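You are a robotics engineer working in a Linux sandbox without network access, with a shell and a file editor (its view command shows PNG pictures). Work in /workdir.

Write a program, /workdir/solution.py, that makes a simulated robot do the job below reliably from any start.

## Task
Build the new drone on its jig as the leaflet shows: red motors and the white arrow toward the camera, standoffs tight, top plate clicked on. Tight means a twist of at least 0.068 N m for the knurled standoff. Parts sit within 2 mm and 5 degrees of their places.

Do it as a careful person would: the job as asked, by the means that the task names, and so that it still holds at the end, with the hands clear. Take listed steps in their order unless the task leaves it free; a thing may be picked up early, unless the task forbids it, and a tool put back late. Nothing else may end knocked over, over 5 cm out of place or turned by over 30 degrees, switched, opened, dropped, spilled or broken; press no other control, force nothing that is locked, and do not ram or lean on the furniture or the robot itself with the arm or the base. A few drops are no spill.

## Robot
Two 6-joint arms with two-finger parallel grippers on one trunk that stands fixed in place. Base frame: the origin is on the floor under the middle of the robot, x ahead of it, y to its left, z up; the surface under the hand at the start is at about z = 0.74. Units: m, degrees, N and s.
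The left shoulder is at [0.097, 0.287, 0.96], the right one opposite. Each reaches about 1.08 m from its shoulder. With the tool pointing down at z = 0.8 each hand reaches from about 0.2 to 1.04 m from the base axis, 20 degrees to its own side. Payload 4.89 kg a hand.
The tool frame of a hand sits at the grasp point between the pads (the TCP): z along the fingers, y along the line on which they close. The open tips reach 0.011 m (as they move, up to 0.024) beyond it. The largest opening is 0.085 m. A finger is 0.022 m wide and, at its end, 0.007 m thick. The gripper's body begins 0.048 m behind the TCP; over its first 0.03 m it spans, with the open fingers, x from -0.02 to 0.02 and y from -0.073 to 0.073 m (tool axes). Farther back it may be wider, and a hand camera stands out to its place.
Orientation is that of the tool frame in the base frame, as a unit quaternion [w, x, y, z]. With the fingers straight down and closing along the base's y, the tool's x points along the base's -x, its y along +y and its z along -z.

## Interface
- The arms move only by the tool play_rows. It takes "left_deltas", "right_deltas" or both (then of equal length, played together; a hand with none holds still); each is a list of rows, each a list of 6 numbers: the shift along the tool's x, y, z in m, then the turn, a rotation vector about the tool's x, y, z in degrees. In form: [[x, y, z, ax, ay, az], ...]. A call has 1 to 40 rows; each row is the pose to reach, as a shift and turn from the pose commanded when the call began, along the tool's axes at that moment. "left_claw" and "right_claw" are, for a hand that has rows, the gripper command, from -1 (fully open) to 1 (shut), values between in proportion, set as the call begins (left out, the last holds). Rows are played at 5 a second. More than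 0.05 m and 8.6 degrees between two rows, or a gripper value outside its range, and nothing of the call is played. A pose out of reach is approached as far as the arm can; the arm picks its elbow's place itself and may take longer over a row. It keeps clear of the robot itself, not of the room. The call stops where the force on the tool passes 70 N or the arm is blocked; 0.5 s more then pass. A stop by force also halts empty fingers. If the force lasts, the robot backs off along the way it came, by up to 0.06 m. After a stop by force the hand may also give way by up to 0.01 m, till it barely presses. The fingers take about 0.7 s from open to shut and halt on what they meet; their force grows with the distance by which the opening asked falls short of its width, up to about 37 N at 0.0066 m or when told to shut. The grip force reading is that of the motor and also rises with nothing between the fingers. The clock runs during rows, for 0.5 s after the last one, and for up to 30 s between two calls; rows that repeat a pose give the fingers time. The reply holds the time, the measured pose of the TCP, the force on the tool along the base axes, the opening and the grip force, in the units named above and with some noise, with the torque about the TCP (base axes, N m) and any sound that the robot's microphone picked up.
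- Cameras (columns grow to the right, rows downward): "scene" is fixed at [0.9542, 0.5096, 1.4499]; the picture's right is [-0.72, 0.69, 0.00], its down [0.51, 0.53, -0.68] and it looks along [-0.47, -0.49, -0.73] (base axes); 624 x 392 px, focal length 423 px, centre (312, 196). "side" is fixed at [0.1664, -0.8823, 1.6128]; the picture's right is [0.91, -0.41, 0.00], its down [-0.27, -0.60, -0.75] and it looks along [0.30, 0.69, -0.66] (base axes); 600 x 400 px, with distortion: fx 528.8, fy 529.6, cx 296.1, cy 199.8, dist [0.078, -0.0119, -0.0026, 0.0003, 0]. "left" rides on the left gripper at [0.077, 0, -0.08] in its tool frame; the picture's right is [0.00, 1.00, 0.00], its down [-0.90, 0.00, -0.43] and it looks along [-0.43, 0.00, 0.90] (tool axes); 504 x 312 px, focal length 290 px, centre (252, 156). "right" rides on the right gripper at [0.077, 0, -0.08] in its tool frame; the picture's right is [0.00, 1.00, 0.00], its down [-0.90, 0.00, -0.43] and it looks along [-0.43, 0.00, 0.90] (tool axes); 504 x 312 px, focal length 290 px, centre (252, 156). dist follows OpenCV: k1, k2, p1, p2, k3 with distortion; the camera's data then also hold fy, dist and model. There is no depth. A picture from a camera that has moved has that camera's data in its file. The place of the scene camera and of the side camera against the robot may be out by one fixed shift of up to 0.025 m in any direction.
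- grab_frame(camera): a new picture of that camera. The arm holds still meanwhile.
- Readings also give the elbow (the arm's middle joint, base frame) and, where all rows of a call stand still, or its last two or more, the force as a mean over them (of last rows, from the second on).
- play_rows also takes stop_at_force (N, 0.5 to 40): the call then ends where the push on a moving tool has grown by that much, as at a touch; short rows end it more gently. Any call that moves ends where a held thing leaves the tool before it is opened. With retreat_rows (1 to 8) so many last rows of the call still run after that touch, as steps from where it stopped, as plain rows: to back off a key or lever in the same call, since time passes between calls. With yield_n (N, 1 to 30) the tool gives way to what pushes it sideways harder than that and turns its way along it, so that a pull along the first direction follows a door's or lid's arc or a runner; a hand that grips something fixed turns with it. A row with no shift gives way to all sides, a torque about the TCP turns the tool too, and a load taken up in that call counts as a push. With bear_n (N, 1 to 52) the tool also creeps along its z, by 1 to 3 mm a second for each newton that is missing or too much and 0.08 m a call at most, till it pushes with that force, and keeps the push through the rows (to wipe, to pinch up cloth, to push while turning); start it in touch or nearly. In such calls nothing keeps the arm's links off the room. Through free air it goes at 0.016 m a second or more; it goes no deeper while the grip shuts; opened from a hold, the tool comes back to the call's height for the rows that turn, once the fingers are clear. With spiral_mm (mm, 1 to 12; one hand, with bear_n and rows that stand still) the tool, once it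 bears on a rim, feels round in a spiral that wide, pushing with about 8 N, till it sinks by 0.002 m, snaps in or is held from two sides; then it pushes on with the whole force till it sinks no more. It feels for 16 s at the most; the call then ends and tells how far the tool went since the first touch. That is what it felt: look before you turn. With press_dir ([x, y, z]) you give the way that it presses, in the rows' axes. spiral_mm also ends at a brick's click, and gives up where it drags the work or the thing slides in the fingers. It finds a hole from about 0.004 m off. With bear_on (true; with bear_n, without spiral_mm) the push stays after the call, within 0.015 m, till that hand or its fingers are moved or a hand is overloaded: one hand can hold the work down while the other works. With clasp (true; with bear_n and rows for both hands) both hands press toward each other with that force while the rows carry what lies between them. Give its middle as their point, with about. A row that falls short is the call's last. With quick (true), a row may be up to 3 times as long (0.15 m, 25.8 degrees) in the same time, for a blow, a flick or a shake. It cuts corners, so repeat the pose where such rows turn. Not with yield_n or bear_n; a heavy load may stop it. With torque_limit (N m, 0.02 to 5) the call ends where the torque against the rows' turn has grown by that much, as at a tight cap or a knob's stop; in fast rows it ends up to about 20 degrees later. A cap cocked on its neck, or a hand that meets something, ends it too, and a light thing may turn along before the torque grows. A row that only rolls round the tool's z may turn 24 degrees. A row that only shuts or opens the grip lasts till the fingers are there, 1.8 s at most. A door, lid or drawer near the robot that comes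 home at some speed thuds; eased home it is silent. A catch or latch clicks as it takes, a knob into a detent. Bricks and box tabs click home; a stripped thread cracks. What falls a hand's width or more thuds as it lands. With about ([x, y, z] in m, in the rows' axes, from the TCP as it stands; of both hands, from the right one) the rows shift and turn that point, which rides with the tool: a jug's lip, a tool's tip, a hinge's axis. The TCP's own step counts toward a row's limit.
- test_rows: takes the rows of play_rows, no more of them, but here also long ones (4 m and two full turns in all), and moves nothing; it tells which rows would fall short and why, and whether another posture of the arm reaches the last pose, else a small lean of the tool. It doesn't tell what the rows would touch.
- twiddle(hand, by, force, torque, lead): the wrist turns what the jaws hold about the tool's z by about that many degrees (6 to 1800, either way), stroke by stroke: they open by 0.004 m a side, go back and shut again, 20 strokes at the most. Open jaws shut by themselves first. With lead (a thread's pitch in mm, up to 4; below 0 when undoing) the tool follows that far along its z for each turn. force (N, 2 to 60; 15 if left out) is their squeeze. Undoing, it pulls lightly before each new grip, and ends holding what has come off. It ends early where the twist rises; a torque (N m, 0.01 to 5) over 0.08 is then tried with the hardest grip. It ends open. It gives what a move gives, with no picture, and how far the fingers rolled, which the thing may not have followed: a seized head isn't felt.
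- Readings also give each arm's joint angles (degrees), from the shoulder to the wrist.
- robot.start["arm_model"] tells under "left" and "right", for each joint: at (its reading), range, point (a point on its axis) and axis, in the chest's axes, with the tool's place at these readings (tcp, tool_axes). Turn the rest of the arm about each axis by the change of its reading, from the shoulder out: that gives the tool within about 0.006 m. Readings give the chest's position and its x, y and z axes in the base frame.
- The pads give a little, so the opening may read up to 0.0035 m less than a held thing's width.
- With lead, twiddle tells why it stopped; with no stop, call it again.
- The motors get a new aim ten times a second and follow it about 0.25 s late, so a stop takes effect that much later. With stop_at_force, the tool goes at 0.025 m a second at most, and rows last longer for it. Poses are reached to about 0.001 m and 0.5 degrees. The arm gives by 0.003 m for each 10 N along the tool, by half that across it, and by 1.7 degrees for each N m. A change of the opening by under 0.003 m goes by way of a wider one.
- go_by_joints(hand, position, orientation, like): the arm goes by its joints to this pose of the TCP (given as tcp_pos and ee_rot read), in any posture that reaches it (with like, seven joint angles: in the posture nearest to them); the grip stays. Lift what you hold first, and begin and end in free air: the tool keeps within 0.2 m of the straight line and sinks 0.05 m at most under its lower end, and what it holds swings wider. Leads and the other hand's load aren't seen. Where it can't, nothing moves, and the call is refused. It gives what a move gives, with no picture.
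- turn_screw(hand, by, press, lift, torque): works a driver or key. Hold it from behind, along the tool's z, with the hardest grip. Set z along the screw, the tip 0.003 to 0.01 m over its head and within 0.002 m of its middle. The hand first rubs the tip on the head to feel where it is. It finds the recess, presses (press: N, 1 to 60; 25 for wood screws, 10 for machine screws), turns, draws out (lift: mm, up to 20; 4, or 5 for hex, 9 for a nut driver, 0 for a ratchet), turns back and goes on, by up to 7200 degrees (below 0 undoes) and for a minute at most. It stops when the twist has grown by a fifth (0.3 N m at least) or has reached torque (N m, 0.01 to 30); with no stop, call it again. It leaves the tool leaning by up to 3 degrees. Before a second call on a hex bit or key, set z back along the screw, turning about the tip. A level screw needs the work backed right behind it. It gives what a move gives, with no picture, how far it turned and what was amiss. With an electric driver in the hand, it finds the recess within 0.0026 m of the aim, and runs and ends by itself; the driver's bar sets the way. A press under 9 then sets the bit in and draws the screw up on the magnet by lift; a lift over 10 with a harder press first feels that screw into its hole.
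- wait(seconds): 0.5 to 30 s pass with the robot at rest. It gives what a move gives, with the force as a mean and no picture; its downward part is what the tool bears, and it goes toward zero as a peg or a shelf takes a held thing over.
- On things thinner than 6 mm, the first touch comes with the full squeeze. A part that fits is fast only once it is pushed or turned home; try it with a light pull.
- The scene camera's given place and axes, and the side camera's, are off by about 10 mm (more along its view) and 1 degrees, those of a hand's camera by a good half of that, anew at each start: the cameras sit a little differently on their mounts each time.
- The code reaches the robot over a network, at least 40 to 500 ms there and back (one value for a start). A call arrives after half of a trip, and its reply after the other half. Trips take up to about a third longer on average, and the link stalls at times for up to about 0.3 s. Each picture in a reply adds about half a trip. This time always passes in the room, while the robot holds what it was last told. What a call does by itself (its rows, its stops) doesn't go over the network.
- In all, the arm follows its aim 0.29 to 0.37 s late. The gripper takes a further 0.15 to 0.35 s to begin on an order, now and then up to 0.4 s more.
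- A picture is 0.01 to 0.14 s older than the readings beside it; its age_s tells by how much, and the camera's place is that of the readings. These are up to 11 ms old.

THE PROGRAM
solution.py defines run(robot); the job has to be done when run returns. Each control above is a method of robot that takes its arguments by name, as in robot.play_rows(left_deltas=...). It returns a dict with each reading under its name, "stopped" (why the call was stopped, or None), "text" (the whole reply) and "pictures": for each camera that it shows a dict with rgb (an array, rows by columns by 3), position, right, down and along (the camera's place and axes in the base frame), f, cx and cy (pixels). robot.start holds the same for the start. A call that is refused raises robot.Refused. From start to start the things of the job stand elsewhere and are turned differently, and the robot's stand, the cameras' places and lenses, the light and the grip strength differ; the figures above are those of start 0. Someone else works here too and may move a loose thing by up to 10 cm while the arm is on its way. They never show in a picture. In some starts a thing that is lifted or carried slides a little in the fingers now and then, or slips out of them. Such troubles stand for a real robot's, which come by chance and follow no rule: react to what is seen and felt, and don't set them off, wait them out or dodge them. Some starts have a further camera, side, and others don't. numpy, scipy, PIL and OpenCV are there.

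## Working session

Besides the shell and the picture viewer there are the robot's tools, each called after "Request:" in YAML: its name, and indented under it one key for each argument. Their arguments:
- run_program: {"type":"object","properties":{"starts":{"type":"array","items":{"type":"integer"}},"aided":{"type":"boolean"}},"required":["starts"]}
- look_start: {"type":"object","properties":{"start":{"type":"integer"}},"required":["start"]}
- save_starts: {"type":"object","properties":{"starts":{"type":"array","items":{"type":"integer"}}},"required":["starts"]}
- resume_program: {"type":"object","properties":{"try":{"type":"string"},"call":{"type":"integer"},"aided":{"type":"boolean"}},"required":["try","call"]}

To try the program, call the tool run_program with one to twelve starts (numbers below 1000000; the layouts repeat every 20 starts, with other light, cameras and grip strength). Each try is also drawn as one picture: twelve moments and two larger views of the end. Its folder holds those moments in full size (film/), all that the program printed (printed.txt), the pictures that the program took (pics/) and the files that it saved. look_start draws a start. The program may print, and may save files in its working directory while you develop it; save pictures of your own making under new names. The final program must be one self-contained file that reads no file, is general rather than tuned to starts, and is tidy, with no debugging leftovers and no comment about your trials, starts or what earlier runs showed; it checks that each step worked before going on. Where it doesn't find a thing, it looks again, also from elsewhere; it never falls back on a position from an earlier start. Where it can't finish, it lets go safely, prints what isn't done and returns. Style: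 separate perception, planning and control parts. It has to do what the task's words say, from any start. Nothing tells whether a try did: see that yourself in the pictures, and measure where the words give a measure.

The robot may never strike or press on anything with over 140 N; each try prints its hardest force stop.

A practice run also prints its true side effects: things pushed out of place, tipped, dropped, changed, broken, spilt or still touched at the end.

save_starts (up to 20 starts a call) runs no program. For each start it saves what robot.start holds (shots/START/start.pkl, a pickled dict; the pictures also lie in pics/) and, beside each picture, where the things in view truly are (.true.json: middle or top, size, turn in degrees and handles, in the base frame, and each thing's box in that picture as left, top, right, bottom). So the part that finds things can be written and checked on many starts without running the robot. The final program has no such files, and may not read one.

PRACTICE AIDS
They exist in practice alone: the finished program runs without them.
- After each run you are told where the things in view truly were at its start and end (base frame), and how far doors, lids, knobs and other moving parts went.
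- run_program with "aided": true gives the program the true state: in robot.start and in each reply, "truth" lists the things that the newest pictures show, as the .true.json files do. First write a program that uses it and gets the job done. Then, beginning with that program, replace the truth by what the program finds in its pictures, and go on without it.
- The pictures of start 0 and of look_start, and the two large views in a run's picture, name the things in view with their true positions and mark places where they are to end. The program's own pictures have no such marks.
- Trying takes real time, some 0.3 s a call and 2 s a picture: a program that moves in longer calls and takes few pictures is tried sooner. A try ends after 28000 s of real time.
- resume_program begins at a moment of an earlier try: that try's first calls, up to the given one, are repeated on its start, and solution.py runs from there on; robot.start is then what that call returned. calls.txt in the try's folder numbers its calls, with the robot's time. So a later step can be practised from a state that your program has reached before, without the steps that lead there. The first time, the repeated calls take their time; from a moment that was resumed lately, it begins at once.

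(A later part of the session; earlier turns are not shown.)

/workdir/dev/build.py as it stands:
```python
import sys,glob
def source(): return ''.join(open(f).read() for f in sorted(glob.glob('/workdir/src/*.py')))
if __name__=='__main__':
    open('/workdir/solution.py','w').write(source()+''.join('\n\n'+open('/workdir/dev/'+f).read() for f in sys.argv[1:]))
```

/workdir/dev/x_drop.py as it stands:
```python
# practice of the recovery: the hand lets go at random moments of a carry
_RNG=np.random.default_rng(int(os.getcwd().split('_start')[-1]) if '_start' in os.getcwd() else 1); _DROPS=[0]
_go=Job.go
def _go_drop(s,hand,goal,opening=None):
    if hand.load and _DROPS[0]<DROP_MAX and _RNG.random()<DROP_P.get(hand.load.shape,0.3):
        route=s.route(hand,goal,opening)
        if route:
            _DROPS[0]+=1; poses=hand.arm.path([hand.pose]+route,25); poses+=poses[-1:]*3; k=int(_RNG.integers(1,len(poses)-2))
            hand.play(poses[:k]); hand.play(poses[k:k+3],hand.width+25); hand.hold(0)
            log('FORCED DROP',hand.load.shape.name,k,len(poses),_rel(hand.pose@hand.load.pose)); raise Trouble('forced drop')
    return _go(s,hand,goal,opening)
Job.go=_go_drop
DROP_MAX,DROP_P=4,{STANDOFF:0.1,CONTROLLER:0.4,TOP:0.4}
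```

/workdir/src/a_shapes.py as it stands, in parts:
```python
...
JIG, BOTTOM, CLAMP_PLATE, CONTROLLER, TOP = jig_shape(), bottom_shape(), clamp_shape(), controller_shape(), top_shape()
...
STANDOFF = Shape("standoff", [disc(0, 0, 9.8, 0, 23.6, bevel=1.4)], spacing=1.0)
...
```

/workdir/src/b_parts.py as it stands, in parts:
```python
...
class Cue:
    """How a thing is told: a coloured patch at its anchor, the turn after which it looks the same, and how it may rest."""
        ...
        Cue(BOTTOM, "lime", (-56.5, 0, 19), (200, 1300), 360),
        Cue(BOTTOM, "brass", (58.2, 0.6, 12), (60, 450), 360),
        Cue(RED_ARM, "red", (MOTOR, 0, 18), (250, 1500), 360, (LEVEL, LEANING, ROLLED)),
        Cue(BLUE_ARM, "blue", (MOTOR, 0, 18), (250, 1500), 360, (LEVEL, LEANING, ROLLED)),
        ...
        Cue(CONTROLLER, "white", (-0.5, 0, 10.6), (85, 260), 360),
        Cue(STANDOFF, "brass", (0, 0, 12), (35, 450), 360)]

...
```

```bash
cd /workdir; kill -- -$(cat /tmp/bash_jobs.1000/30a2dbb2ac2c/pid) 2>/dev/null; python3 - <<'E'
s=open('src/b_parts.py').read()
l='        Cue(BOTTOM, "brass", (58.2, 0.6, 12), (60, 450), 360),\n'
s=s.replace(l,'').replace('''        Cue(STANDOFF, "brass", (0, 0, 12), (35, 450), 360)]''','''        Cue(STANDOFF, "brass", (0, 0, 12), (35, 450), 360),\n'''+l[:-2]+']')
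open('src/b_parts.py','w').write(s)
E
cat dev/mock.py; cat dev/x_m2.py; cd dev; timeout 500 python3 mock.py x_m2.py 22 60 122 2>&1 | tail -8 | cut -c1-200
```

```text
# smoke test of dev hooks: a robot whose hand simply goes where it is told.  usage: mock.py FILE RUN START CALL
from off import *
job=ck(*map(int,sys.argv[2:5]))
class M:
    class Refused(Exception): pass
    def __init__(s): s.start=dict(job.link.readings); s.pic=pickle.load(open('/workdir/shots/0/start.pkl','rb'))['pictures']
    def r(s,**k): return dict(s.start,text='ok time: 1',stopped=None,pictures=s.pic,truth=truth(0))|k
    def wait(s,seconds): return s.r()
    def grab_frame(s,camera): return s.r()
    def play_rows(s,**k):
        for side,h in job.hands.items():
            if side+'_deltas' in k:
                rows=np.array(k[side+'_deltas']); assert 1<=len(rows)<=40,len(rows)
                p=h.pose@frame(rows[-1,:3]*1000); p[:3,:3]=p[:3,:3]@Rotation.from_rotvec(rows[-1,3:],degrees=True).as_matrix()
                s.start[side+'_tcp_pos']=list(p[:3,3]/1000); s.start[side+'_ee_rot']=list(np.roll(Rotation.from_matrix(p[:3,:3]).as_quat(),1))
        return s.r(stopped='the torque grew') if 'torque_limit' in k else s.r()
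    def twiddle(s,**k): return s.r(**{'fingers rolled':700.,'stopped':'the twist at the wrist rose to the torque asked for'})
os.chdir('/tmp'); ROBOT=Logged(M()); job.link.robot=ROBOT; JOB=job; import off; off.ROBOT,off.JOB=ROBOT,job
exec(open('/workdir/dev/x_job.py').read(),off.__dict__); exec(open('/workdir/dev/'+sys.argv[1]).read(),off.__dict__); extra=off.extra
extra(job)
os.system('grep -v "^  #" /tmp/log.txt | cut -c1-200 | head -22; grep -c "^  #" /tmp/log.txt')
exec(open('/workdir/dev/x_drop.py').read()); DROP_P={s:1 for s in COUNTS}

def extra(job):
    h=job.hands['right']; t=[t for t in job.scene.loose if t.shape is RED_ARM][0]; g=GRIPS[RED_ARM][0]
    job.go(h,raised(t.pose@g.pose,40)); h.load=Load(RED_ARM,raised(t.pose,40),h.view(),27.6); job.scene.loose.remove(t)
    try: job.carry(h,STEPS[1].goals(job.scene)[0])
    except Trouble: pass
    job.link.robot.robot.start['right_width']=0.027; job.link.readings['right_width']=0.027
    try: job.recover()
    except Trouble: pass
    job.look('left',SLANTED_SWEEPS['left']); job.look('right',SLANTED_SWEEPS['right'])
load red motor arm [107.6    0.    31.93][-180.    0. -180.] pin [ 0.9 -0.9 -0.  -0.  -0.   1.9] 0.12 free [ 2.  -0.7 -1.  -0.  -1.1  1.9]
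FORCED DROP red motor arm 9 14 [ 0.22  0.36 72.  ][134.87   0.    -0.  ]
TROUBLE forced drop
RECOVER
FORCED DROP red motor arm 6 9 [ 17.63 164.95  45.  ][179.96   0.     0.  ]
TROUBLE forced drop
46
```

```bash
cd /workdir; python3 dev/build.py x_harness.py x_job.py; python3 -c "import ast;ast.parse(open('solution.py').read())"; grep -c DROP_MAX solution.py
```

```text
0
```

Request:
run_program:
  starts: [92,93,94,95,96,97,98,99,100,101,102,103]

```text
start 92: the program ran to its end; ended at 1339 s after 511 calls; force stops 0; side effects: none; picture: runs/024_start92/film.png
truly, at the start (base frame, m): bottom plate middle [0.473, 0.156, 0.76], turned -109.0 degrees; red motor arm middle [0.524, -0.168, 0.76], turned 162.0 degrees; red motor arm middle [0.729, 0.308, 0.76], turned 162.0 degrees; blue motor arm middle [0.661, 0.098, 0.76], turned -151.0 degrees; blue motor arm middle [0.709, -0.265, 0.76], turned 52.0 degrees; clamp plate middle [0.505, -0.281, 0.759], turned -29.0 degrees; flight controller middle [0.475, -0.082, 0.745], turned -167.0 degrees; knurled standoff middle [0.657, 0.247, 0.752], turned -179.0 degrees; knurled standoff middle [0.415, -0.284, 0.752], turned -175.0 degrees; knurled standoff middle [0.683, -0.061, 0.76], turned -81.0 degrees; knurled standoff middle [0.762, 0.11, 0.752], turned -101.0 degrees; top plate middle [0.611, -0.293, 0.751], turned 174.0 degrees; camera box middle [0.556, 0.325, 0.75], turned -85.0 degrees; drone leaflet middle [0.926, -0.112, 0.873], turned -91.0 degrees; brown flat box right front ear middle [0.508, 0.443, 0.741], turned to -0.0 degrees (shut 90.0, open 0.0); brown flat box right side middle [0.605, 0.443, 0.741], turned to -0.0 degrees (shut 90.0, open 0.0)
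truly, at the end (base frame, m): bottom plate middle [0.645, -0.05, 0.776], turned -90.0 degrees; red motor arm middle [0.599, -0.098, 0.787], turned -135.0 degrees; red motor arm middle [0.598, -0.003, 0.787], turned 135.0 degrees; blue motor arm middle [0.694, -0.098, 0.787], turned -45.0 degrees; blue motor arm middle [0.694, -0.002, 0.787], turned 45.0 degrees; clamp plate middle [0.646, -0.05, 0.779], turned 0.0 degrees; flight controller middle [0.646, -0.05, 0.781], turned -90.0 degrees; knurled standoff middle [0.625, -0.029, 0.786], turned 121.0 degrees; knurled standoff middle [0.667, -0.029, 0.786], turned -153.0 degrees; knurled standoff middle [0.625, -0.071, 0.786], turned -58.0 degrees; knurled standoff middle [0.667, -0.071, 0.786], turned -163.0 degrees; top plate middle [0.646, -0.05, 0.803], turned 90.0 degrees; brown flat box inner wall middle [0.453, 0.55, 0.741], turned to -0.0 degrees (shut 90.0, open 0.0); brown flat box wall top middle [0.48, 0.55, 0.741], turned to -0.0 degrees (shut 90.0, open 0.0); brown flat box front wall middle [0.509, 0.55, 0.741], turned to -0.0 degrees (shut 90.0, open 0.0); brown flat box right front ear middle [0.508, 0.443, 0.741], turned to -0.0 degrees (shut 90.0, open 0.0)
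truly, parts that move: brown flat box right front ear turns from 90 (shut) to 0 (open) degrees: -0 at the start, -0 to -0 on the way, -0 at the end; brown flat box right side turns from 90 (shut) to 0 (open) degrees: -0 at the start, -0 to -0 on the way, -0 at the end; brown flat box inner wall turns from 90 (shut) to 0 (open) degrees: -0 at the start, -0 to -0 on the way, -0 at the end; brown flat box wall top turns from 90 (shut) to 0 (open) degrees: -0 at the start, -0 to -0 on the way, -0 at the end; brown flat box front wall turns from 90 (shut) to 0 (open) degrees: -0 at the start, -0 to -0 on the way, -0 at the end; brown flat box right back ear turns from 90 (shut) to 0 (open) degrees: 0 at the start, 0 to 0 on the way, 0 at the end; brown flat box right lid wing turns from 90 (shut) to 0 (open) degrees: 0 at the start, 0 to 0 on the way, 0 at the end; brown flat box back wall turns from 90 (shut) to 0 (open) degrees: -0 at the start, -0 to -0 on the way, -0 at the end

start 93: the program ran to its end; ended at 1298 s after 485 calls; force stops 0; side effects: none; picture: runs/024_start93/film.png
truly, at the start (base frame, m): bottom plate middle [0.795, 0.254, 0.752], turned 95.0 degrees; red motor arm middle [0.534, -0.209, 0.76], turned -155.0 degrees; red motor arm middle [0.829, 0.004, 0.76], turned 81.0 degrees; blue motor arm middle [0.487, 0.165, 0.76], turned -78.0 degrees; blue motor arm middle [0.822, -0.243, 0.76], turned 89.0 degrees; clamp plate middle [0.522, -0.112, 0.747], turned 108.0 degrees; flight controller middle [0.659, -0.316, 0.745], turned 35.0 degrees; knurled standoff middle [0.802, 0.142, 0.752], turned -64.0 degrees; knurled standoff middle [0.671, 0.154, 0.752], turned 177.0 degrees; knurled standoff middle [0.557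, 0.134, 0.752], turned -143.0 degrees; knurled standoff middle [0.843, -0.162, 0.752], turned -150.0 degrees; top plate middle [0.738, -0.231, 0.751], turned -110.0 degrees; camera box middle [0.606, 0.325, 0.75], turned -85.0 degrees; brown flat box right side middle [0.655, 0.443, 0.741], turned to -0.0 degrees (shut 90.0, open 0.0); brown flat box right back ear middle [0.75, 0.443, 0.741], turned to 0.0 degrees (shut 90.0, open 0.0); brown flat box right front ear middle [0.558, 0.443, 0.741], turned to -0.0 degrees (shut 90.0, open 0.0)
truly, at the end (base frame, m): bottom plate middle [0.696, -0.05, 0.776], turned -90.0 degrees; red motor arm middle [0.649, -0.097, 0.787], turned -135.0 degrees; red motor arm middle [0.649, -0.002, 0.787], turned 135.0 degrees; blue motor arm middle [0.744, -0.097, 0.787], turned -45.0 degrees; blue motor arm middle [0.744, -0.003, 0.787], turned 45.0 degrees; clamp plate middle [0.696, -0.05, 0.779], turned 89.0 degrees; flight controller middle [0.696, -0.05, 0.781], turned -90.0 degrees; knurled standoff middle [0.675, -0.071, 0.786], turned -43.0 degrees; knurled standoff middle [0.676, -0.029, 0.786], turned 116.0 degrees; knurled standoff middle [0.717, -0.071, 0.786], turned 150.0 degrees; knurled standoff middle [0.718, -0.029, 0.786], turned -127.0 degrees; top plate middle [0.696, -0.05, 0.803], turned -90.0 degrees; brown flat box right front ear middle [0.558, 0.443, 0.741], turned to -0.0 degrees (shut 90.0, open 0.0); brown flat box middle [0.655, 0.55, 0.741], turned -90.0 degrees; brown flat box right side middle [0.655, 0.443, 0.741], turned to -0.0 degrees (shut 90.0, open 0.0); camera box middle [0.606, 0.325, 0.75], turned -85.0 degrees
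truly, parts that move: brown flat box right side turns from 90 (shut) to 0 (open) degrees: -0 at the start, -0 to -0 on the way, -0 at the end; brown flat box right back ear turns from 90 (shut) to 0 (open) degrees: 0 at the start, 0 to 0 on the way, 0 at the end; brown flat box right front ear turns from 90 (shut) to 0 (open) degrees: -0 at the start, -0 to -0 on the way, -0 at the end; brown flat box inner wall turns from 90 (shut) to 0 (open) degrees: -0 at the start, -0 to -0 on the way, -0 at the end; brown flat box wall top turns from 90 (shut) to 0 (open) degrees: -0 at the start, -0 to -0 on the way, -0 at the end; brown flat box front wall turns from 90 (shut) to 0 (open) degrees: -0 at the start, -0 to -0 on the way, -0 at the end; brown flat box right lid wing turns from 90 (shut) to 0 (open) degrees: 0 at the start, 0 to 0 on the way, 0 at the end; brown flat box lid turns from 90 (shut) to 0 (open) degrees: 0 at the start, 0 to 0 on the way, 0 at the end

start 94: the program ran to its end; ended at 1352 s after 572 calls; force stops 0; side effects: none; picture: runs/024_start94/film.png
truly, at the start (base frame, m): bottom plate middle [0.5, 0.315, 0.762], turned 116.0 degrees; red motor arm middle [0.657, -0.113, 0.76], turned 82.0 degrees; red motor arm middle [0.731, 0.38, 0.76], turned -172.0 degrees; blue motor arm middle [0.694, 0.244, 0.76], turned 138.0 degrees; blue motor arm middle [0.479, -0.069, 0.76], turned -119.0 degrees; clamp plate middle [0.576, -0.138, 0.747], turned -172.0 degrees; flight controller middle [0.588, -0.073, 0.745], turned 35.0 degrees; knurled standoff middle [0.783, 0.073, 0.752], turned 72.0 degrees; knurled standoff middle [0.547, 0.168, 0.745], turned -2.0 degrees; knurled standoff middle [0.514, 0.039, 0.752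], turned 32.0 degrees; knurled standoff middle [0.778, -0.002, 0.752], turned -25.0 degrees; top plate middle [0.751, -0.16, 0.751], turned 12.0 degrees; camera box middle [0.556, 0.425, 0.75], turned -85.0 degrees; brown flat box right front ear middle [0.508, 0.543, 0.741], turned to -0.0 degrees (shut 90.0, open 0.0); brown flat box right side middle [0.605, 0.543, 0.741], turned to -0.0 degrees (shut 90.0, open 0.0); brown flat box wall top middle [0.481, 0.65, 0.741], turned to -0.0 degrees (shut 90.0, open 0.0)
truly, at the end (base frame, m): bottom plate middle [0.646, 0.05, 0.776], turned -90.0 degrees; red motor arm middle [0.599, 0.097, 0.787], turned 135.0 degrees; red motor arm middle [0.598, 0.002, 0.787], turned -135.0 degrees; blue motor arm middle [0.694, 0.002, 0.787], turned -45.0 degrees; blue motor arm middle [0.694, 0.098, 0.787], turned 45.0 degrees; clamp plate middle [0.646, 0.05, 0.779], turned 180.0 degrees; flight controller middle [0.647, 0.05, 0.781], turned -90.0 degrees; knurled standoff middle [0.667, 0.071, 0.786], turned 95.0 degrees; knurled standoff middle [0.667, 0.029, 0.786], turned -10.0 degrees; knurled standoff middle [0.625, 0.071, 0.786], turned -29.0 degrees; knurled standoff middle [0.625, 0.029, 0.786], turned -4.0 degrees; top plate middle [0.646, 0.05, 0.803], turned 90.0 degrees; camera box middle [0.556, 0.425, 0.75], turned -85.0 degrees; brown flat box front wall middle [0.509, 0.65, 0.741], turned to -0.0 degrees (shut 90.0, open 0.0); brown flat box right side middle [0.605, 0.543, 0.741], turned to -0.0 degrees (shut 90.0, open 0.0); brown flat box middle [0.605, 0.65, 0.741], turned -90.0 degrees
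truly, parts that move: brown flat box right front ear turns from 90 (shut) to 0 (open) degrees: -0 at the start, -0 to -0 on the way, -0 at the end; brown flat box right side turns from 90 (shut) to 0 (open) degrees: -0 at the start, -0 to -0 on the way, -0 at the end; brown flat box wall top turns from 90 (shut) to 0 (open) degrees: -0 at the start, -0 to -0 on the way, -0 at the end; brown flat box inner wall turns from 90 (shut) to 0 (open) degrees: -0 at the start, -0 to -0 on the way, -0 at the end; brown flat box front wall turns from 90 (shut) to 0 (open) degrees: -0 at the start, -0 to -0 on the way, -0 at the end; brown flat box right lid wing turns from 90 (shut) to 0 (open) degrees: 0 at the start, 0 to 0 on the way, 0 at the end; brown flat box right back ear turns from 90 (shut) to 0 (open) degrees: 0 at the start, 0 to 0 on the way, 0 at the end; brown flat box back wall turns from 90 (shut) to 0 (open) degrees: -0 at the start, -0 to -0 on the way, -0 at the end

start 95: the program ran to its end; ended at 1452 s after 554 calls; force stops 0; side effects: none; picture: runs/024_start95/film.png
truly, at the start (base frame, m): bottom plate middle [0.434, 0.122, 0.755], turned -172.0 degrees; red motor arm middle [0.676, -0.26, 0.76], turned -90.0 degrees; red motor arm middle [0.824, 0.239, 0.76], turned 173.0 degrees; blue motor arm middle [0.708, 0.126, 0.76], turned 50.0 degrees; blue motor arm middle [0.764, -0.266, 0.76], turned -65.0 degrees; clamp plate middle [0.477, -0.029, 0.76], turned -82.0 degrees; flight controller middle [0.436, -0.156, 0.745], turned 52.0 degrees; knurled standoff middle [0.582, -0.088, 0.76], turned 74.0 degrees; knurled standoff middle [0.53, -0.17, 0.752], turned 77.0 degrees; knurled standoff middle [0.786,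 -0.098, 0.752], turned 123.0 degrees; knurled standoff middle [0.48, -0.135, 0.752], turned 142.0 degrees; top plate middle [0.6, -0.204, 0.751], turned 177.0 degrees; camera box middle [0.556, 0.325, 0.75], turned -85.0 degrees; brown flat box right back ear middle [0.7, 0.443, 0.741], turned to 0.0 degrees (shut 90.0, open 0.0); brown flat box right side middle [0.605, 0.443, 0.741], turned to -0.0 degrees (shut 90.0, open 0.0); brown flat box right front ear middle [0.508, 0.443, 0.741], turned to -0.0 degrees (shut 90.0, open 0.0)
truly, at the end (base frame, m): bottom plate middle [0.645, -0.05, 0.776], turned -90.0 degrees; red motor arm middle [0.598, -0.003, 0.787], turned 135.0 degrees; red motor arm middle [0.598, -0.097, 0.787], turned -135.0 degrees; blue motor arm middle [0.693, -0.002, 0.787], turned 45.0 degrees; blue motor arm middle [0.693, -0.098, 0.787], turned -45.0 degrees; clamp plate middle [0.645, -0.049, 0.779], turned -90.0 degrees; flight controller middle [0.645, -0.049, 0.781], turned -91.0 degrees; knurled standoff middle [0.667, -0.029, 0.786], turned 97.0 degrees; knurled standoff middle [0.625, -0.071, 0.786], turned 77.0 degrees; knurled standoff middle [0.667, -0.071, 0.786], turned 63.0 degrees; knurled standoff middle [0.625, -0.029, 0.786], turned 80.0 degrees; top plate middle [0.646, -0.05, 0.803], turned 90.0 degrees; brown flat box inner wall middle [0.453, 0.55, 0.741], turned to -0.0 degrees (shut 90.0, open 0.0); brown flat box wall top middle [0.481, 0.55, 0.741], turned to -0.0 degrees (shut 90.0, open 0.0); brown flat box front wall middle [0.509, 0.55, 0.741], turned to -0.0 degrees (shut 90.0, open 0.0); brown flat box right front ear middle [0.508, 0.443, 0.741], turned to -0.0 degrees (shut 90.0, open 0.0)
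truly, parts that move: brown flat box right back ear turns from 90 (shut) to 0 (open) degrees: 0 at the start, 0 to 0 on the way, 0 at the end; brown flat box right side turns from 90 (shut) to 0 (open) degrees: -0 at the start, -0 to -0 on the way, -0 at the end; brown flat box right front ear turns from 90 (shut) to 0 (open) degrees: -0 at the start, -0 to -0 on the way, -0 at the end; brown flat box inner wall turns from 90 (shut) to 0 (open) degrees: -0 at the start, -0 to -0 on the way, -0 at the end; brown flat box wall top turns from 90 (shut) to 0 (open) degrees: -0 at the start, -0 to -0 on the way, -0 at the end; brown flat box front wall turns from 90 (shut) to 0 (open) degrees: -0 at the start, -0 to -0 on the way, -0 at the end; brown flat box right lid wing turns from 90 (shut) to 0 (open) degrees: 0 at the start, 0 to 0 on the way, 0 at the end

start 96: the program ran to its end; ended at 1474 s after 505 calls; force stops 0; side effects: none; picture: runs/024_start96/film.png
truly, at the start (base frame, m): bottom plate middle [0.494, 0.194, 0.76], turned 171.0 degrees; red motor arm middle [0.598, -0.072, 0.76], turned 2.0 degrees; red motor arm middle [0.761, 0.263, 0.76], turned 94.0 degrees; blue motor arm middle [0.415, 0.016, 0.76], turned -93.0 degrees; blue motor arm middle [0.79, -0.099, 0.76], turned 94.0 degrees; clamp plate middle [0.493, 0.019, 0.751], turned 143.0 degrees; flight controller middle [0.541, -0.184, 0.745], turned -1.0 degrees; knurled standoff middle [0.734, 0.015, 0.76], turned -69.0 degrees; knurled standoff middle [0.621, 0.366, 0.752], turned 47.0 degrees; knurled standoff middle [0.605, 0.238, 0.752], turned 49.0 degrees; knurled standoff middle [0.768, 0.004, 0.752], turned 94.0 degrees; top plate middle [0.686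, -0.183, 0.751], turned 175.0 degrees; camera box middle [0.556, 0.425, 0.75], turned -85.0 degrees; brown flat box right side middle [0.605, 0.543, 0.741], turned to -0.0 degrees (shut 90.0, open 0.0); brown flat box right back ear middle [0.7, 0.544, 0.741], turned to 0.0 degrees (shut 90.0, open 0.0); brown flat box right front ear middle [0.508, 0.543, 0.741], turned to -0.0 degrees (shut 90.0, open 0.0)
truly, at the end (base frame, m): bottom plate middle [0.646, 0.05, 0.776], turned -90.0 degrees; red motor arm middle [0.598, 0.003, 0.787], turned -135.0 degrees; red motor arm middle [0.599, 0.098, 0.787], turned 135.0 degrees; blue motor arm middle [0.694, 0.002, 0.787], turned -45.0 degrees; blue motor arm middle [0.694, 0.098, 0.787], turned 45.0 degrees; clamp plate middle [0.646, 0.051, 0.779], turned 180.0 degrees; flight controller middle [0.646, 0.051, 0.781], turned -90.0 degrees; knurled standoff middle [0.625, 0.029, 0.786], turned -48.0 degrees; knurled standoff middle [0.667, 0.071, 0.786], turned 69.0 degrees; knurled standoff middle [0.625, 0.071, 0.786], turned -12.0 degrees; knurled standoff middle [0.667, 0.029, 0.786], turned 33.0 degrees; top plate middle [0.646, 0.05, 0.803], turned 89.0 degrees; brown flat box right front ear middle [0.508, 0.543, 0.741], turned to -0.0 degrees (shut 90.0, open 0.0); brown flat box inner wall middle [0.452, 0.65, 0.741], turned to -0.0 degrees (shut 90.0, open 0.0); brown flat box wall top middle [0.48, 0.65, 0.741], turned to -0.0 degrees (shut 90.0, open 0.0); camera box middle [0.556, 0.425, 0.75], turned -85.0 degrees
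truly, parts that move: brown flat box right side turns from 90 (shut) to 0 (open) degrees: -0 at the start, -0 to -0 on the way, -0 at the end; brown flat box right back ear turns from 90 (shut) to 0 (open) degrees: 0 at the start, 0 to 0 on the way, 0 at the end; brown flat box right front ear turns from 90 (shut) to 0 (open) degrees: -0 at the start, -0 to -0 on the way, -0 at the end; brown flat box inner wall turns from 90 (shut) to 0 (open) degrees: -0 at the start, -0 to -0 on the way, -0 at the end; brown flat box wall top turns from 90 (shut) to 0 (open) degrees: -0 at the start, -0 to -0 on the way, -0 at the end; brown flat box right lid wing turns from 90 (shut) to 0 (open) degrees: 0 at the start, 0 to 0 on the way, 0 at the end

start 97: the program ran to its end; ended at 1310 s after 480 calls; force stops 0; side effects: none; picture: runs/024_start97/film.png
truly, at the start (base frame, m): bottom plate middle [0.381, 0.271, 0.765], turned 64.0 degrees; red motor arm middle [0.348, -0.236, 0.76], turned 68.0 degrees; red motor arm middle [0.541, 0.261, 0.76], turned 69.0 degrees; blue motor arm middle [0.705, 0.335, 0.76], turned -122.0 degrees; blue motor arm middle [0.697, -0.086, 0.76], turned -100.0 degrees; clamp plate middle [0.338, -0.122, 0.747], turned 75.0 degrees; flight controller middle [0.454, -0.137, 0.745], turned 80.0 degrees; knurled standoff middle [0.542, -0.134, 0.752], turned 49.0 degrees; knurled standoff middle [0.333, 0.073, 0.752], turned 6.0 degrees; knurled standoff middle [0.483, 0.038, 0.76], turned -45.0 degrees; knurled standoff middle [0.444, 0.149, 0.752], turned 21.0 degrees; top plate middle [0.539, -0.227, 0.751], turned -143.0 degrees; camera box middle [0.456, 0.375, 0.75], turned -85.0 degrees; drone leaflet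 middle [0.872, -0.032, 0.873], turned -84.0 degrees; brown flat box right back ear middle [0.6, 0.493, 0.741], turned to 0.0 degrees (shut 90.0, open 0.0); brown flat box right side middle [0.505, 0.493, 0.741], turned to -0.0 degrees (shut 90.0, open 0.0)
truly, at the end (base frame, m): bottom plate middle [0.546, 0.0, 0.776], turned -90.0 degrees; red motor arm middle [0.499, -0.047, 0.787], turned -135.0 degrees; red motor arm middle [0.499, 0.048, 0.787], turned 135.0 degrees; blue motor arm middle [0.594, 0.047, 0.787], turned 45.0 degrees; blue motor arm middle [0.594, -0.048, 0.787], turned -45.0 degrees; clamp plate middle [0.546, 0.0, 0.779], turned 90.0 degrees; flight controller middle [0.546, -0.001, 0.781], turned -90.0 degrees; knurled standoff middle [0.525, -0.021, 0.786], turned 69.0 degrees; knurled standoff middle [0.567, -0.021, 0.786], turned -52.0 degrees; knurled standoff middle [0.568, 0.021, 0.786], turned -23.0 degrees; knurled standoff middle [0.526, 0.021, 0.786], turned -40.0 degrees; top plate middle [0.546, 0.0, 0.803], turned -90.0 degrees; brown flat box right front ear middle [0.408, 0.493, 0.741], turned to -0.0 degrees (shut 90.0, open 0.0); brown flat box front wall middle [0.409, 0.6, 0.741], turned to -0.0 degrees (shut 90.0, open 0.0); brown flat box wall top middle [0.381, 0.6, 0.741], turned to -0.0 degrees (shut 90.0, open 0.0); brown flat box inner wall middle [0.353, 0.6, 0.741], turned to -0.0 degrees (shut 90.0, open 0.0)
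truly, parts that move: brown flat box right back ear turns from 90 (shut) to 0 (open) degrees: 0 at the start, 0 to 0 on the way, 0 at the end; brown flat box right side turns from 90 (shut) to 0 (open) degrees: -0 at the start, -0 to -0 on the way, -0 at the end; brown flat box right front ear turns from 90 (shut) to 0 (open) degrees: -0 at the start, -0 to -0 on the way, -0 at the end; brown flat box front wall turns from 90 (shut) to 0 (open) degrees: -0 at the start, -0 to -0 on the way, -0 at the end; brown flat box wall top turns from 90 (shut) to 0 (open) degrees: -0 at the start, -0 to -0 on the way, -0 at the end; brown flat box inner wall turns from 90 (shut) to 0 (open) degrees: -0 at the start, -0 to -0 on the way, -0 at the end; brown flat box right lid wing turns from 90 (shut) to 0 (open) degrees: 0 at the start, 0 to 0 on the way, 0 at the end

start 98: the program ran to its end; ended at 1267 s after 522 calls; force stops 0; side effects: none; picture: runs/024_start98/film.png
truly, at the start (base frame, m): bottom plate middle [0.459, 0.167, 0.761], turned 175.0 degrees; red motor arm middle [0.65, -0.245, 0.76], turned -145.0 degrees; red motor arm middle [0.768, 0.017, 0.76], turned -84.0 degrees; blue motor arm middle [0.664, 0.149, 0.76], turned -111.0 degrees; blue motor arm middle [0.761, -0.312, 0.76], turned -69.0 degrees; clamp plate middle [0.509, -0.269, 0.747], turned -103.0 degrees; flight controller middle [0.43, 0.108, 0.745], turned 146.0 degrees; knurled standoff middle [0.775, -0.134, 0.752], turned 109.0 degrees; knurled standoff middle [0.443, -0.221, 0.752], turned -136.0 degrees; knurled standoff middle [0.577, -0.072, 0.76], turned 128.0 degrees; knurled standoff middle [0.438, -0.168, 0.752], turned 58.0 degrees; top plate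 middle [0.593, -0.384, 0.751], turned -136.0 degrees; camera box middle [0.556, 0.275, 0.75], turned -85.0 degrees; brown flat box right side middle [0.605, 0.393, 0.741], turned to -0.0 degrees (shut 90.0, open 0.0); brown flat box right front ear middle [0.508, 0.393, 0.741], turned to -0.0 degrees (shut 90.0, open 0.0); brown flat box right back ear middle [0.7, 0.393, 0.741], turned to 0.0 degrees (shut 90.0, open 0.0)
truly, at the end (base frame, m): bottom plate middle [0.646, -0.1, 0.776], turned -90.0 degrees; red motor arm middle [0.599, -0.052, 0.787], turned 135.0 degrees; red motor arm middle [0.599, -0.147, 0.787], turned -135.0 degrees; blue motor arm middle [0.694, -0.147, 0.787], turned -45.0 degrees; blue motor arm middle [0.694, -0.052, 0.787], turned 45.0 degrees; clamp plate middle [0.646, -0.099, 0.779], turned -91.0 degrees; flight controller middle [0.646, -0.099, 0.781], turned -91.0 degrees; knurled standoff middle [0.625, -0.121, 0.786], turned 130.0 degrees; knurled standoff middle [0.667, -0.079, 0.786], turned -114.0 degrees; knurled standoff middle [0.667, -0.121, 0.786], turned 69.0 degrees; knurled standoff middle [0.625, -0.079, 0.786], turned -3.0 degrees; top plate middle [0.646, -0.1, 0.803], turned -90.0 degrees; brown flat box right front ear middle [0.508, 0.393, 0.741], turned to -0.0 degrees (shut 90.0, open 0.0); brown flat box middle [0.605, 0.5, 0.741], turned -90.0 degrees; brown flat box right side middle [0.605, 0.393, 0.741], turned to -0.0 degrees (shut 90.0, open 0.0); camera box middle [0.556, 0.275, 0.75], turned -85.0 degrees
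truly, parts that move: brown flat box right side turns from 90 (shut) to 0 (open) degrees: -0 at the start, -0 to -0 on the way, -0 at the end; brown flat box right front ear turns from 90 (shut) to 0 (open) degrees: -0 at the start, -0 to -0 on the way, -0 at the end; brown flat box right back ear turns from 90 (shut) to 0 (open) degrees: 0 at the start, 0 to 0 on the way, 0 at the end; brown flat box inner wall turns from 90 (shut) to 0 (open) degrees: -0 at the start, -0 to -0 on the way, -0 at the end; brown flat box wall top turns from 90 (shut) to 0 (open) degrees: -0 at the start, -0 to -0 on the way, -0 at the end; brown flat box front wall turns from 90 (shut) to 0 (open) degrees: -0 at the start, -0 to -0 on the way, -0 at the end; brown flat box left front ear turns from 90 (shut) to 0 (open) degrees: -0 at the start, -0 to -0 on the way, -0 at the end; brown flat box right lid wing turns from 90 (shut) to 0 (open) degrees: 0 at the start, 0 to 0 on the way, 0 at the end

start 99: the program ran to its end; ended at 1282 s after 530 calls; force stops 0; side effects: none; picture: runs/024_start99/film.png
truly, at the start (base frame, m): bottom plate middle [0.334, 0.227, 0.752], turned -177.0 degrees; red motor arm middle [0.52, -0.228, 0.76], turned -179.0 degrees; red motor arm middle [0.469, 0.149, 0.76], turned 31.0 degrees; blue motor arm middle [0.721, 0.337, 0.76], turned -105.0 degrees; blue motor arm middle [0.59, 0.212, 0.76], turned 108.0 degrees; clamp plate middle [0.361, -0.129, 0.758], turned 18.0 degrees; knurled standoff middle [0.394, -0.056, 0.752], turned -115.0 degrees; knurled standoff middle [0.419, 0.069, 0.752], turned 102.0 degrees; knurled standoff middle [0.318, 0.032, 0.752], turned -128.0 degrees; knurled standoff middle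 [0.429, -0.287, 0.752], turned 177.0 degrees; top plate middle [0.649, -0.143, 0.752], turned -146.0 degrees; drone leaflet middle [0.828, -0.01, 0.873], turned -90.0 degrees; brown flat box right back ear middle [0.6, 0.493, 0.741], turned to 0.0 degrees (shut 90.0, open 0.0); brown flat box right side middle [0.505, 0.493, 0.741], turned to -0.0 degrees (shut 90.0, open 0.0); camera box middle [0.456, 0.375, 0.75], turned -85.0 degrees; brown flat box right lid wing middle [0.696, 0.503, 0.741], turned to 0.0 degrees (shut 90.0, open 0.0)
truly, at the end (base frame, m): bottom plate middle [0.546, 0.0, 0.776], turned -90.0 degrees; red motor arm middle [0.499, -0.047, 0.787], turned -135.0 degrees; red motor arm middle [0.499, 0.048, 0.787], turned 135.0 degrees; blue motor arm middle [0.594, 0.047, 0.787], turned 45.0 degrees; blue motor arm middle [0.594, -0.048, 0.787], turned -45.0 degrees; clamp plate middle [0.546, 0.0, 0.779], turned 0.0 degrees; knurled standoff middle [0.525, -0.021, 0.786], turned -94.0 degrees; knurled standoff middle [0.526, 0.021, 0.786], turned 41.0 degrees; knurled standoff middle [0.568, 0.021, 0.786], turned -163.0 degrees; top plate middle [0.546, 0.0, 0.803], turned -90.0 degrees; brown flat box right front ear middle [0.408, 0.493, 0.741], turned to -0.0 degrees (shut 90.0, open 0.0); brown flat box front wall middle [0.409, 0.6, 0.741], turned to -0.0 degrees (shut 90.0, open 0.0); brown flat box wall top middle [0.381, 0.6, 0.741], turned to -0.0 degrees (shut 90.0, open 0.0); brown flat box inner wall middle [0.353, 0.6, 0.741], turned to -0.0 degrees (shut 90.0, open 0.0); brown flat box right side middle [0.505, 0.493, 0.741], turned to -0.0 degrees (shut 90.0, open 0.0); brown flat box middle [0.505, 0.6, 0.741], turned -90.0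 degrees
truly, parts that move: brown flat box right back ear turns from 90 (shut) to 0 (open) degrees: 0 at the start, 0 to 0 on the way, 0 at the end; brown flat box right side turns from 90 (shut) to 0 (open) degrees: -0 at the start, -0 to -0 on the way, -0 at the end; brown flat box right lid wing turns from 90 (shut) to 0 (open) degrees: 0 at the start, 0 to 0 on the way, 0 at the end; brown flat box right front ear turns from 90 (shut) to 0 (open) degrees: -0 at the start, -0 to -0 on the way, -0 at the end; brown flat box front wall turns from 90 (shut) to 0 (open) degrees: -0 at the start, -0 to -0 on the way, -0 at the end; brown flat box wall top turns from 90 (shut) to 0 (open) degrees: -0 at the start, -0 to -0 on the way, -0 at the end; brown flat box inner wall turns from 90 (shut) to 0 (open) degrees: -0 at the start, -0 to -0 on the way, -0 at the end; brown flat box lid turns from 90 (shut) to 0 (open) degrees: 0 at the start, 0 to 0 on the way, 0 at the end

start 100: the program ran to its end; ended at 1285 s after 521 calls; force stops 0; side effects: none; picture: runs/024_start100/film.png
truly, at the start (base frame, m): bottom plate middle [0.434, 0.285, 0.752], turned -16.0 degrees; red motor arm middle [0.624, -0.166, 0.76], turned 101.0 degrees; red motor arm middle [0.683, 0.153, 0.76], turned 46.0 degrees; blue motor arm middle [0.717, 0.3, 0.76], turned -50.0 degrees; blue motor arm middle [0.776, -0.182, 0.76], turned -106.0 degrees; clamp plate middle [0.493, -0.023, 0.752], turned -142.0 degrees; flight controller middle [0.477, -0.096, 0.745], turned 7.0 degrees; knurled standoff middle [0.528, -0.166, 0.752], turned 45.0 degrees; knurled standoff middle [0.436, 0.12, 0.752], turned 5.0 degrees; knurled standoff middle [0.55,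 0.235, 0.755], turned 108.0 degrees; knurled standoff middle [0.643, 0.231, 0.752], turned -34.0 degrees; top plate middle [0.596, -0.296, 0.751], turned -24.0 degrees; camera box middle [0.556, 0.375, 0.75], turned -85.0 degrees; brown flat box right side middle [0.605, 0.493, 0.741], turned to -0.0 degrees (shut 90.0, open 0.0); brown flat box right front ear middle [0.508, 0.493, 0.741], turned to -0.0 degrees (shut 90.0, open 0.0); brown flat box right back ear middle [0.7, 0.493, 0.741], turned to 0.0 degrees (shut 90.0, open 0.0)
truly, at the end (base frame, m): bottom plate middle [0.646, 0.0, 0.776], turned -90.0 degrees; red motor arm middle [0.599, -0.047, 0.787], turned -136.0 degrees; red motor arm middle [0.599, 0.048, 0.787], turned 135.0 degrees; blue motor arm middle [0.694, 0.048, 0.787], turned 45.0 degrees; blue motor arm middle [0.694, -0.047, 0.787], turned -45.0 degrees; clamp plate middle [0.646, 0.0, 0.779], turned 179.0 degrees; flight controller middle [0.647, 0.001, 0.781], turned -91.0 degrees; knurled standoff middle [0.625, -0.021, 0.786], turned 66.0 degrees; knurled standoff middle [0.667, -0.021, 0.786], turned -54.0 degrees; knurled standoff middle [0.667, 0.021, 0.786], turned 130.0 degrees; knurled standoff middle [0.625, 0.021, 0.786], turned -96.0 degrees; top plate middle [0.646, 0.0, 0.803], turned -90.0 degrees; brown flat box inner wall middle [0.453, 0.6, 0.741], turned to -0.0 degrees (shut 90.0, open 0.0); brown flat box right front ear middle [0.508, 0.493, 0.741], turned to -0.0 degrees (shut 90.0, open 0.0); brown flat box wall top middle [0.481, 0.6, 0.741], turned to -0.0 degrees (shut 90.0, open 0.0); brown flat box front wall middle [0.509, 0.6, 0.741], turned to -0.0 degrees (shut 90.0, open 0.0)
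truly, parts that move: brown flat box right side turns from 90 (shut) to 0 (open) degrees: -0 at the start, -0 to -0 on the way, -0 at the end; brown flat box right front ear turns from 90 (shut) to 0 (open) degrees: -0 at the start, -0 to -0 on the way, -0 at the end; brown flat box right back ear turns from 90 (shut) to 0 (open) degrees: 0 at the start, 0 to 0 on the way, 0 at the end; brown flat box inner wall turns from 90 (shut) to 0 (open) degrees: -0 at the start, -0 to -0 on the way, -0 at the end; brown flat box wall top turns from 90 (shut) to 0 (open) degrees: -0 at the start, -0 to -0 on the way, -0 at the end; brown flat box front wall turns from 90 (shut) to 0 (open) degrees: -0 at the start, -0 to -0 on the way, -0 at the end; brown flat box right lid wing turns from 90 (shut) to 0 (open) degrees: 0 at the start, 0 to 0 on the way, 0 at the end

start 101: the program ran to its end; ended at 1174 s after 510 calls; force stops 0; side effects: none; picture: runs/024_start101/film.png
truly, at the start (base frame, m): bottom plate middle [0.336, 0.151, 0.752], turned -3.0 degrees; red motor arm middle [0.698, -0.371, 0.76], turned 87.0 degrees; red motor arm middle [0.644, 0.156, 0.76], turned -87.0 degrees; blue motor arm middle [0.365, 0.341, 0.76], turned -110.0 degrees; blue motor arm middle [0.625, -0.278, 0.76], turned -112.0 degrees; clamp plate middle [0.416, -0.329, 0.754], turned 127.0 degrees; flight controller middle [0.684, -0.14, 0.745], turned -68.0 degrees; knurled standoff middle [0.616, 0.271, 0.752], turned -124.0 degrees; knurled standoff middle [0.408, -0.098, 0.752], turned 178.0 degrees; knurled standoff middle [0.345, -0.098, 0.752], turned 57.0 degrees; knurled standoff middle [0.527, 0.148, 0.752], turned -14.0 degrees; top plate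 middle [0.453, -0.219, 0.751], turned 156.0 degrees; drone leaflet middle [0.855, -0.082, 0.873], turned -84.0 degrees; camera box middle [0.456, 0.325, 0.75], turned -85.0 degrees; brown flat box right side middle [0.505, 0.443, 0.741], turned to -0.0 degrees (shut 90.0, open 0.0); brown flat box right back ear middle [0.6, 0.443, 0.741], turned to 0.0 degrees (shut 90.0, open 0.0)
truly, at the end (base frame, m): bottom plate middle [0.546, -0.05, 0.776], turned -90.0 degrees; red motor arm middle [0.499, -0.003, 0.787], turned 135.0 degrees; red motor arm middle [0.499, -0.098, 0.787], turned -135.0 degrees; blue motor arm middle [0.594, -0.003, 0.787], turned 45.0 degrees; blue motor arm middle [0.594, -0.098, 0.787], turned -45.0 degrees; clamp plate middle [0.546, -0.05, 0.779], turned 90.0 degrees; flight controller middle [0.546, -0.05, 0.781], turned -91.0 degrees; knurled standoff middle [0.568, -0.029, 0.786], turned -100.0 degrees; knurled standoff middle [0.567, -0.071, 0.786], turned 120.0 degrees; knurled standoff middle [0.525, -0.071, 0.786], turned 77.0 degrees; knurled standoff middle [0.526, -0.029, 0.786], turned -72.0 degrees; top plate middle [0.546, -0.05, 0.803], turned 90.0 degrees; brown flat box front wall middle [0.409, 0.55, 0.741], turned to -0.0 degrees (shut 90.0, open 0.0); brown flat box wall top middle [0.381, 0.55, 0.741], turned to -0.0 degrees (shut 90.0, open 0.0); brown flat box inner wall middle [0.353, 0.55, 0.741], turned to -0.0 degrees (shut 90.0, open 0.0); brown flat box right front ear middle [0.408, 0.443, 0.741], turned to -0.0 degrees (shut 90.0, open 0.0)
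truly, parts that move: brown flat box right side turns from 90 (shut) to 0 (open) degrees: -0 at the start, -0 to -0 on the way, -0 at the end; brown flat box right back ear turns from 90 (shut) to 0 (open) degrees: 0 at the start, 0 to 0 on the way, 0 at the end; brown flat box front wall turns from 90 (shut) to 0 (open) degrees: -0 at the start, -0 to -0 on the way, -0 at the end; brown flat box wall top turns from 90 (shut) to 0 (open) degrees: -0 at the start, -0 to -0 on the way, -0 at the end; brown flat box inner wall turns from 90 (shut) to 0 (open) degrees: -0 at the start, -0 to -0 on the way, -0 at the end; brown flat box right front ear turns from 90 (shut) to 0 (open) degrees: -0 at the start, -0 to -0 on the way, -0 at the end; brown flat box right lid wing turns from 90 (shut) to 0 (open) degrees: 0 at the start, 0 to 0 on the way, 0 at the end

start 102: the program ran to its end; ended at 1228 s after 493 calls; force stops 0; side effects: none; picture: runs/024_start102/film.png
truly, at the start (base frame, m): bottom plate middle [0.524, 0.185, 0.764], turned -116.0 degrees; red motor arm middle [0.598, -0.356, 0.76], turned 137.0 degrees; red motor arm middle [0.815, 0.16, 0.76], turned -75.0 degrees; blue motor arm middle [0.707, 0.167, 0.76], turned -95.0 degrees; blue motor arm middle [0.73, -0.278, 0.76], turned -105.0 degrees; clamp plate middle [0.485, -0.272, 0.747], turned -89.0 degrees; flight controller middle [0.568, -0.102, 0.745], turned -80.0 degrees; knurled standoff middle [0.522, -0.15, 0.752], turned 179.0 degrees; knurled standoff middle [0.642, 0.227, 0.752], turned 159.0 degrees; knurled standoff middle [0.607, 0.079, 0.752], turned 164.0 degrees; knurled standoff middle [0.657, 0.139, 0.752], turned -19.0 degrees; top plate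 middle [0.615, -0.2, 0.751], turned -132.0 degrees; camera box middle [0.606, 0.325, 0.75], turned -85.0 degrees; brown flat box right side middle [0.655, 0.443, 0.741], turned to -0.0 degrees (shut 90.0, open 0.0); brown flat box right back ear middle [0.75, 0.443, 0.741], turned to 0.0 degrees (shut 90.0, open 0.0); brown flat box right front ear middle [0.558, 0.443, 0.741], turned to -0.0 degrees (shut 90.0, open 0.0)
truly, at the end (base frame, m): bottom plate middle [0.696, -0.05, 0.776], turned -90.0 degrees; red motor arm middle [0.649, -0.003, 0.787], turned 135.0 degrees; red motor arm middle [0.649, -0.097, 0.787], turned -135.0 degrees; blue motor arm middle [0.744, -0.097, 0.787], turned -45.0 degrees; blue motor arm middle [0.744, -0.002, 0.787], turned 45.0 degrees; clamp plate middle [0.697, -0.05, 0.779], turned -90.0 degrees; flight controller middle [0.696, -0.05, 0.781], turned -90.0 degrees; knurled standoff middle [0.718, -0.029, 0.786], turned -157.0 degrees; knurled standoff middle [0.717, -0.071, 0.786], turned -157.0 degrees; knurled standoff middle [0.675, -0.071, 0.786], turned 126.0 degrees; knurled standoff middle [0.676, -0.029, 0.786], turned -79.0 degrees; top plate middle [0.696, -0.05, 0.803], turned -90.0 degrees; brown flat box inner wall middle [0.503, 0.55, 0.741], turned to -0.0 degrees (shut 90.0, open 0.0); brown flat box wall top middle [0.531, 0.55, 0.741], turned to -0.0 degrees (shut 90.0, open 0.0); brown flat box front wall middle [0.559, 0.55, 0.741], turned to -0.0 degrees (shut 90.0, open 0.0); brown flat box right front ear middle [0.558, 0.443, 0.741], turned to -0.0 degrees (shut 90.0, open 0.0)
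truly, parts that move: brown flat box right side turns from 90 (shut) to 0 (open) degrees: -0 at the start, -0 to -0 on the way, -0 at the end; brown flat box right back ear turns from 90 (shut) to 0 (open) degrees: 0 at the start, 0 to 0 on the way, 0 at the end; brown flat box right front ear turns from 90 (shut) to 0 (open) degrees: -0 at the start, -0 to -0 on the way, -0 at the end; brown flat box inner wall turns from 90 (shut) to 0 (open) degrees: -0 at the start, -0 to -0 on the way, -0 at the end; brown flat box wall top turns from 90 (shut) to 0 (open) degrees: -0 at the start, -0 to -0 on the way, -0 at the end; brown flat box front wall turns from 90 (shut) to 0 (open) degrees: -0 at the start, -0 to -0 on the way, -0 at the end; brown flat box right lid wing turns from 90 (shut) to 0 (open) degrees: 0 at the start, 0 to 0 on the way, 0 at the end

start 103: the program ran to its end; ended at 1316 s after 521 calls; force stops 0; side effects: none; picture: runs/024_start103/film.png
truly, at the start (base frame, m): bottom plate middle [0.497, 0.255, 0.763], turned 83.0 degrees; red motor arm middle [0.694, -0.23, 0.76], turned 169.0 degrees; red motor arm middle [0.734, 0.228, 0.76], turned 15.0 degrees; blue motor arm middle [0.681, 0.381, 0.76], turned -76.0 degrees; blue motor arm middle [0.693, -0.287, 0.76], turned 1.0 degrees; clamp plate middle [0.613, 0.041, 0.755], turned 139.0 degrees; flight controller middle [0.457, -0.135, 0.745], turned 162.0 degrees; knurled standoff middle [0.415, 0.019, 0.752], turned -110.0 degrees; knurled standoff middle [0.511, -0.042, 0.752], turned -90.0 degrees; knurled standoff middle [0.601, 0.13, 0.752], turned -34.0 degrees; knurled standoff middle [0.746, -0.153, 0.752], turned 77.0 degrees; top plate middle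 [0.562, -0.175, 0.751], turned -74.0 degrees; brown flat box right side middle [0.605, 0.493, 0.741], turned to -0.0 degrees (shut 90.0, open 0.0); camera box middle [0.556, 0.375, 0.75], turned -85.0 degrees; brown flat box right front ear middle [0.508, 0.493, 0.741], turned to -0.0 degrees (shut 90.0, open 0.0); brown flat box right back ear middle [0.7, 0.494, 0.741], turned to 0.0 degrees (shut 90.0, open 0.0)
truly, at the end (base frame, m): bottom plate middle [0.646, 0.0, 0.776], turned -90.0 degrees; red motor arm middle [0.599, -0.047, 0.787], turned -135.0 degrees; red motor arm middle [0.599, 0.047, 0.787], turned 135.0 degrees; blue motor arm middle [0.694, -0.048, 0.787], turned -45.0 degrees; blue motor arm middle [0.694, 0.048, 0.787], turned 45.0 degrees; clamp plate middle [0.646, 0.0, 0.779], turned 180.0 degrees; flight controller middle [0.647, 0.0, 0.781], turned -90.0 degrees; knurled standoff middle [0.667, -0.021, 0.786], turned -160.0 degrees; knurled standoff middle [0.625, -0.021, 0.786], turned -42.0 degrees; knurled standoff middle [0.625, 0.021, 0.786], turned -52.0 degrees; knurled standoff middle [0.667, 0.021, 0.786], turned 101.0 degrees; top plate middle [0.646, 0.0, 0.803], turned -90.0 degrees; brown flat box inner wall middle [0.452, 0.6, 0.741], turned to -0.0 degrees (shut 90.0, open 0.0); brown flat box right front ear middle [0.508, 0.493, 0.741], turned to -0.0 degrees (shut 90.0, open 0.0); brown flat box wall top middle [0.48, 0.6, 0.741], turned to -0.0 degrees (shut 90.0, open 0.0); brown flat box front wall middle [0.509, 0.6, 0.741], turned to -0.0 degrees (shut 90.0, open 0.0)
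truly, parts that move: brown flat box right side turns from 90 (shut) to 0 (open) degrees: -0 at the start, -0 to -0 on the way, -0 at the end; brown flat box right front ear turns from 90 (shut) to 0 (open) degrees: -0 at the start, -0 to -0 on the way, -0 at the end; brown flat box right back ear turns from 90 (shut) to 0 (open) degrees: 0 at the start, 0 to 0 on the way, 0 at the end; brown flat box inner wall turns from 90 (shut) to 0 (open) degrees: -0 at the start, -0 to -0 on the way, -0 at the end; brown flat box wall top turns from 90 (shut) to 0 (open) degrees: -0 at the start, -0 to -0 on the way, -0 at the end; brown flat box front wall turns from 90 (shut) to 0 (open) degrees: -0 at the start, -0 to -0 on the way, -0 at the end; brown flat box right lid wing turns from 90 (shut) to 0 (open) degrees: 0 at the start, 0 to 0 on the way, 0 at the end
```

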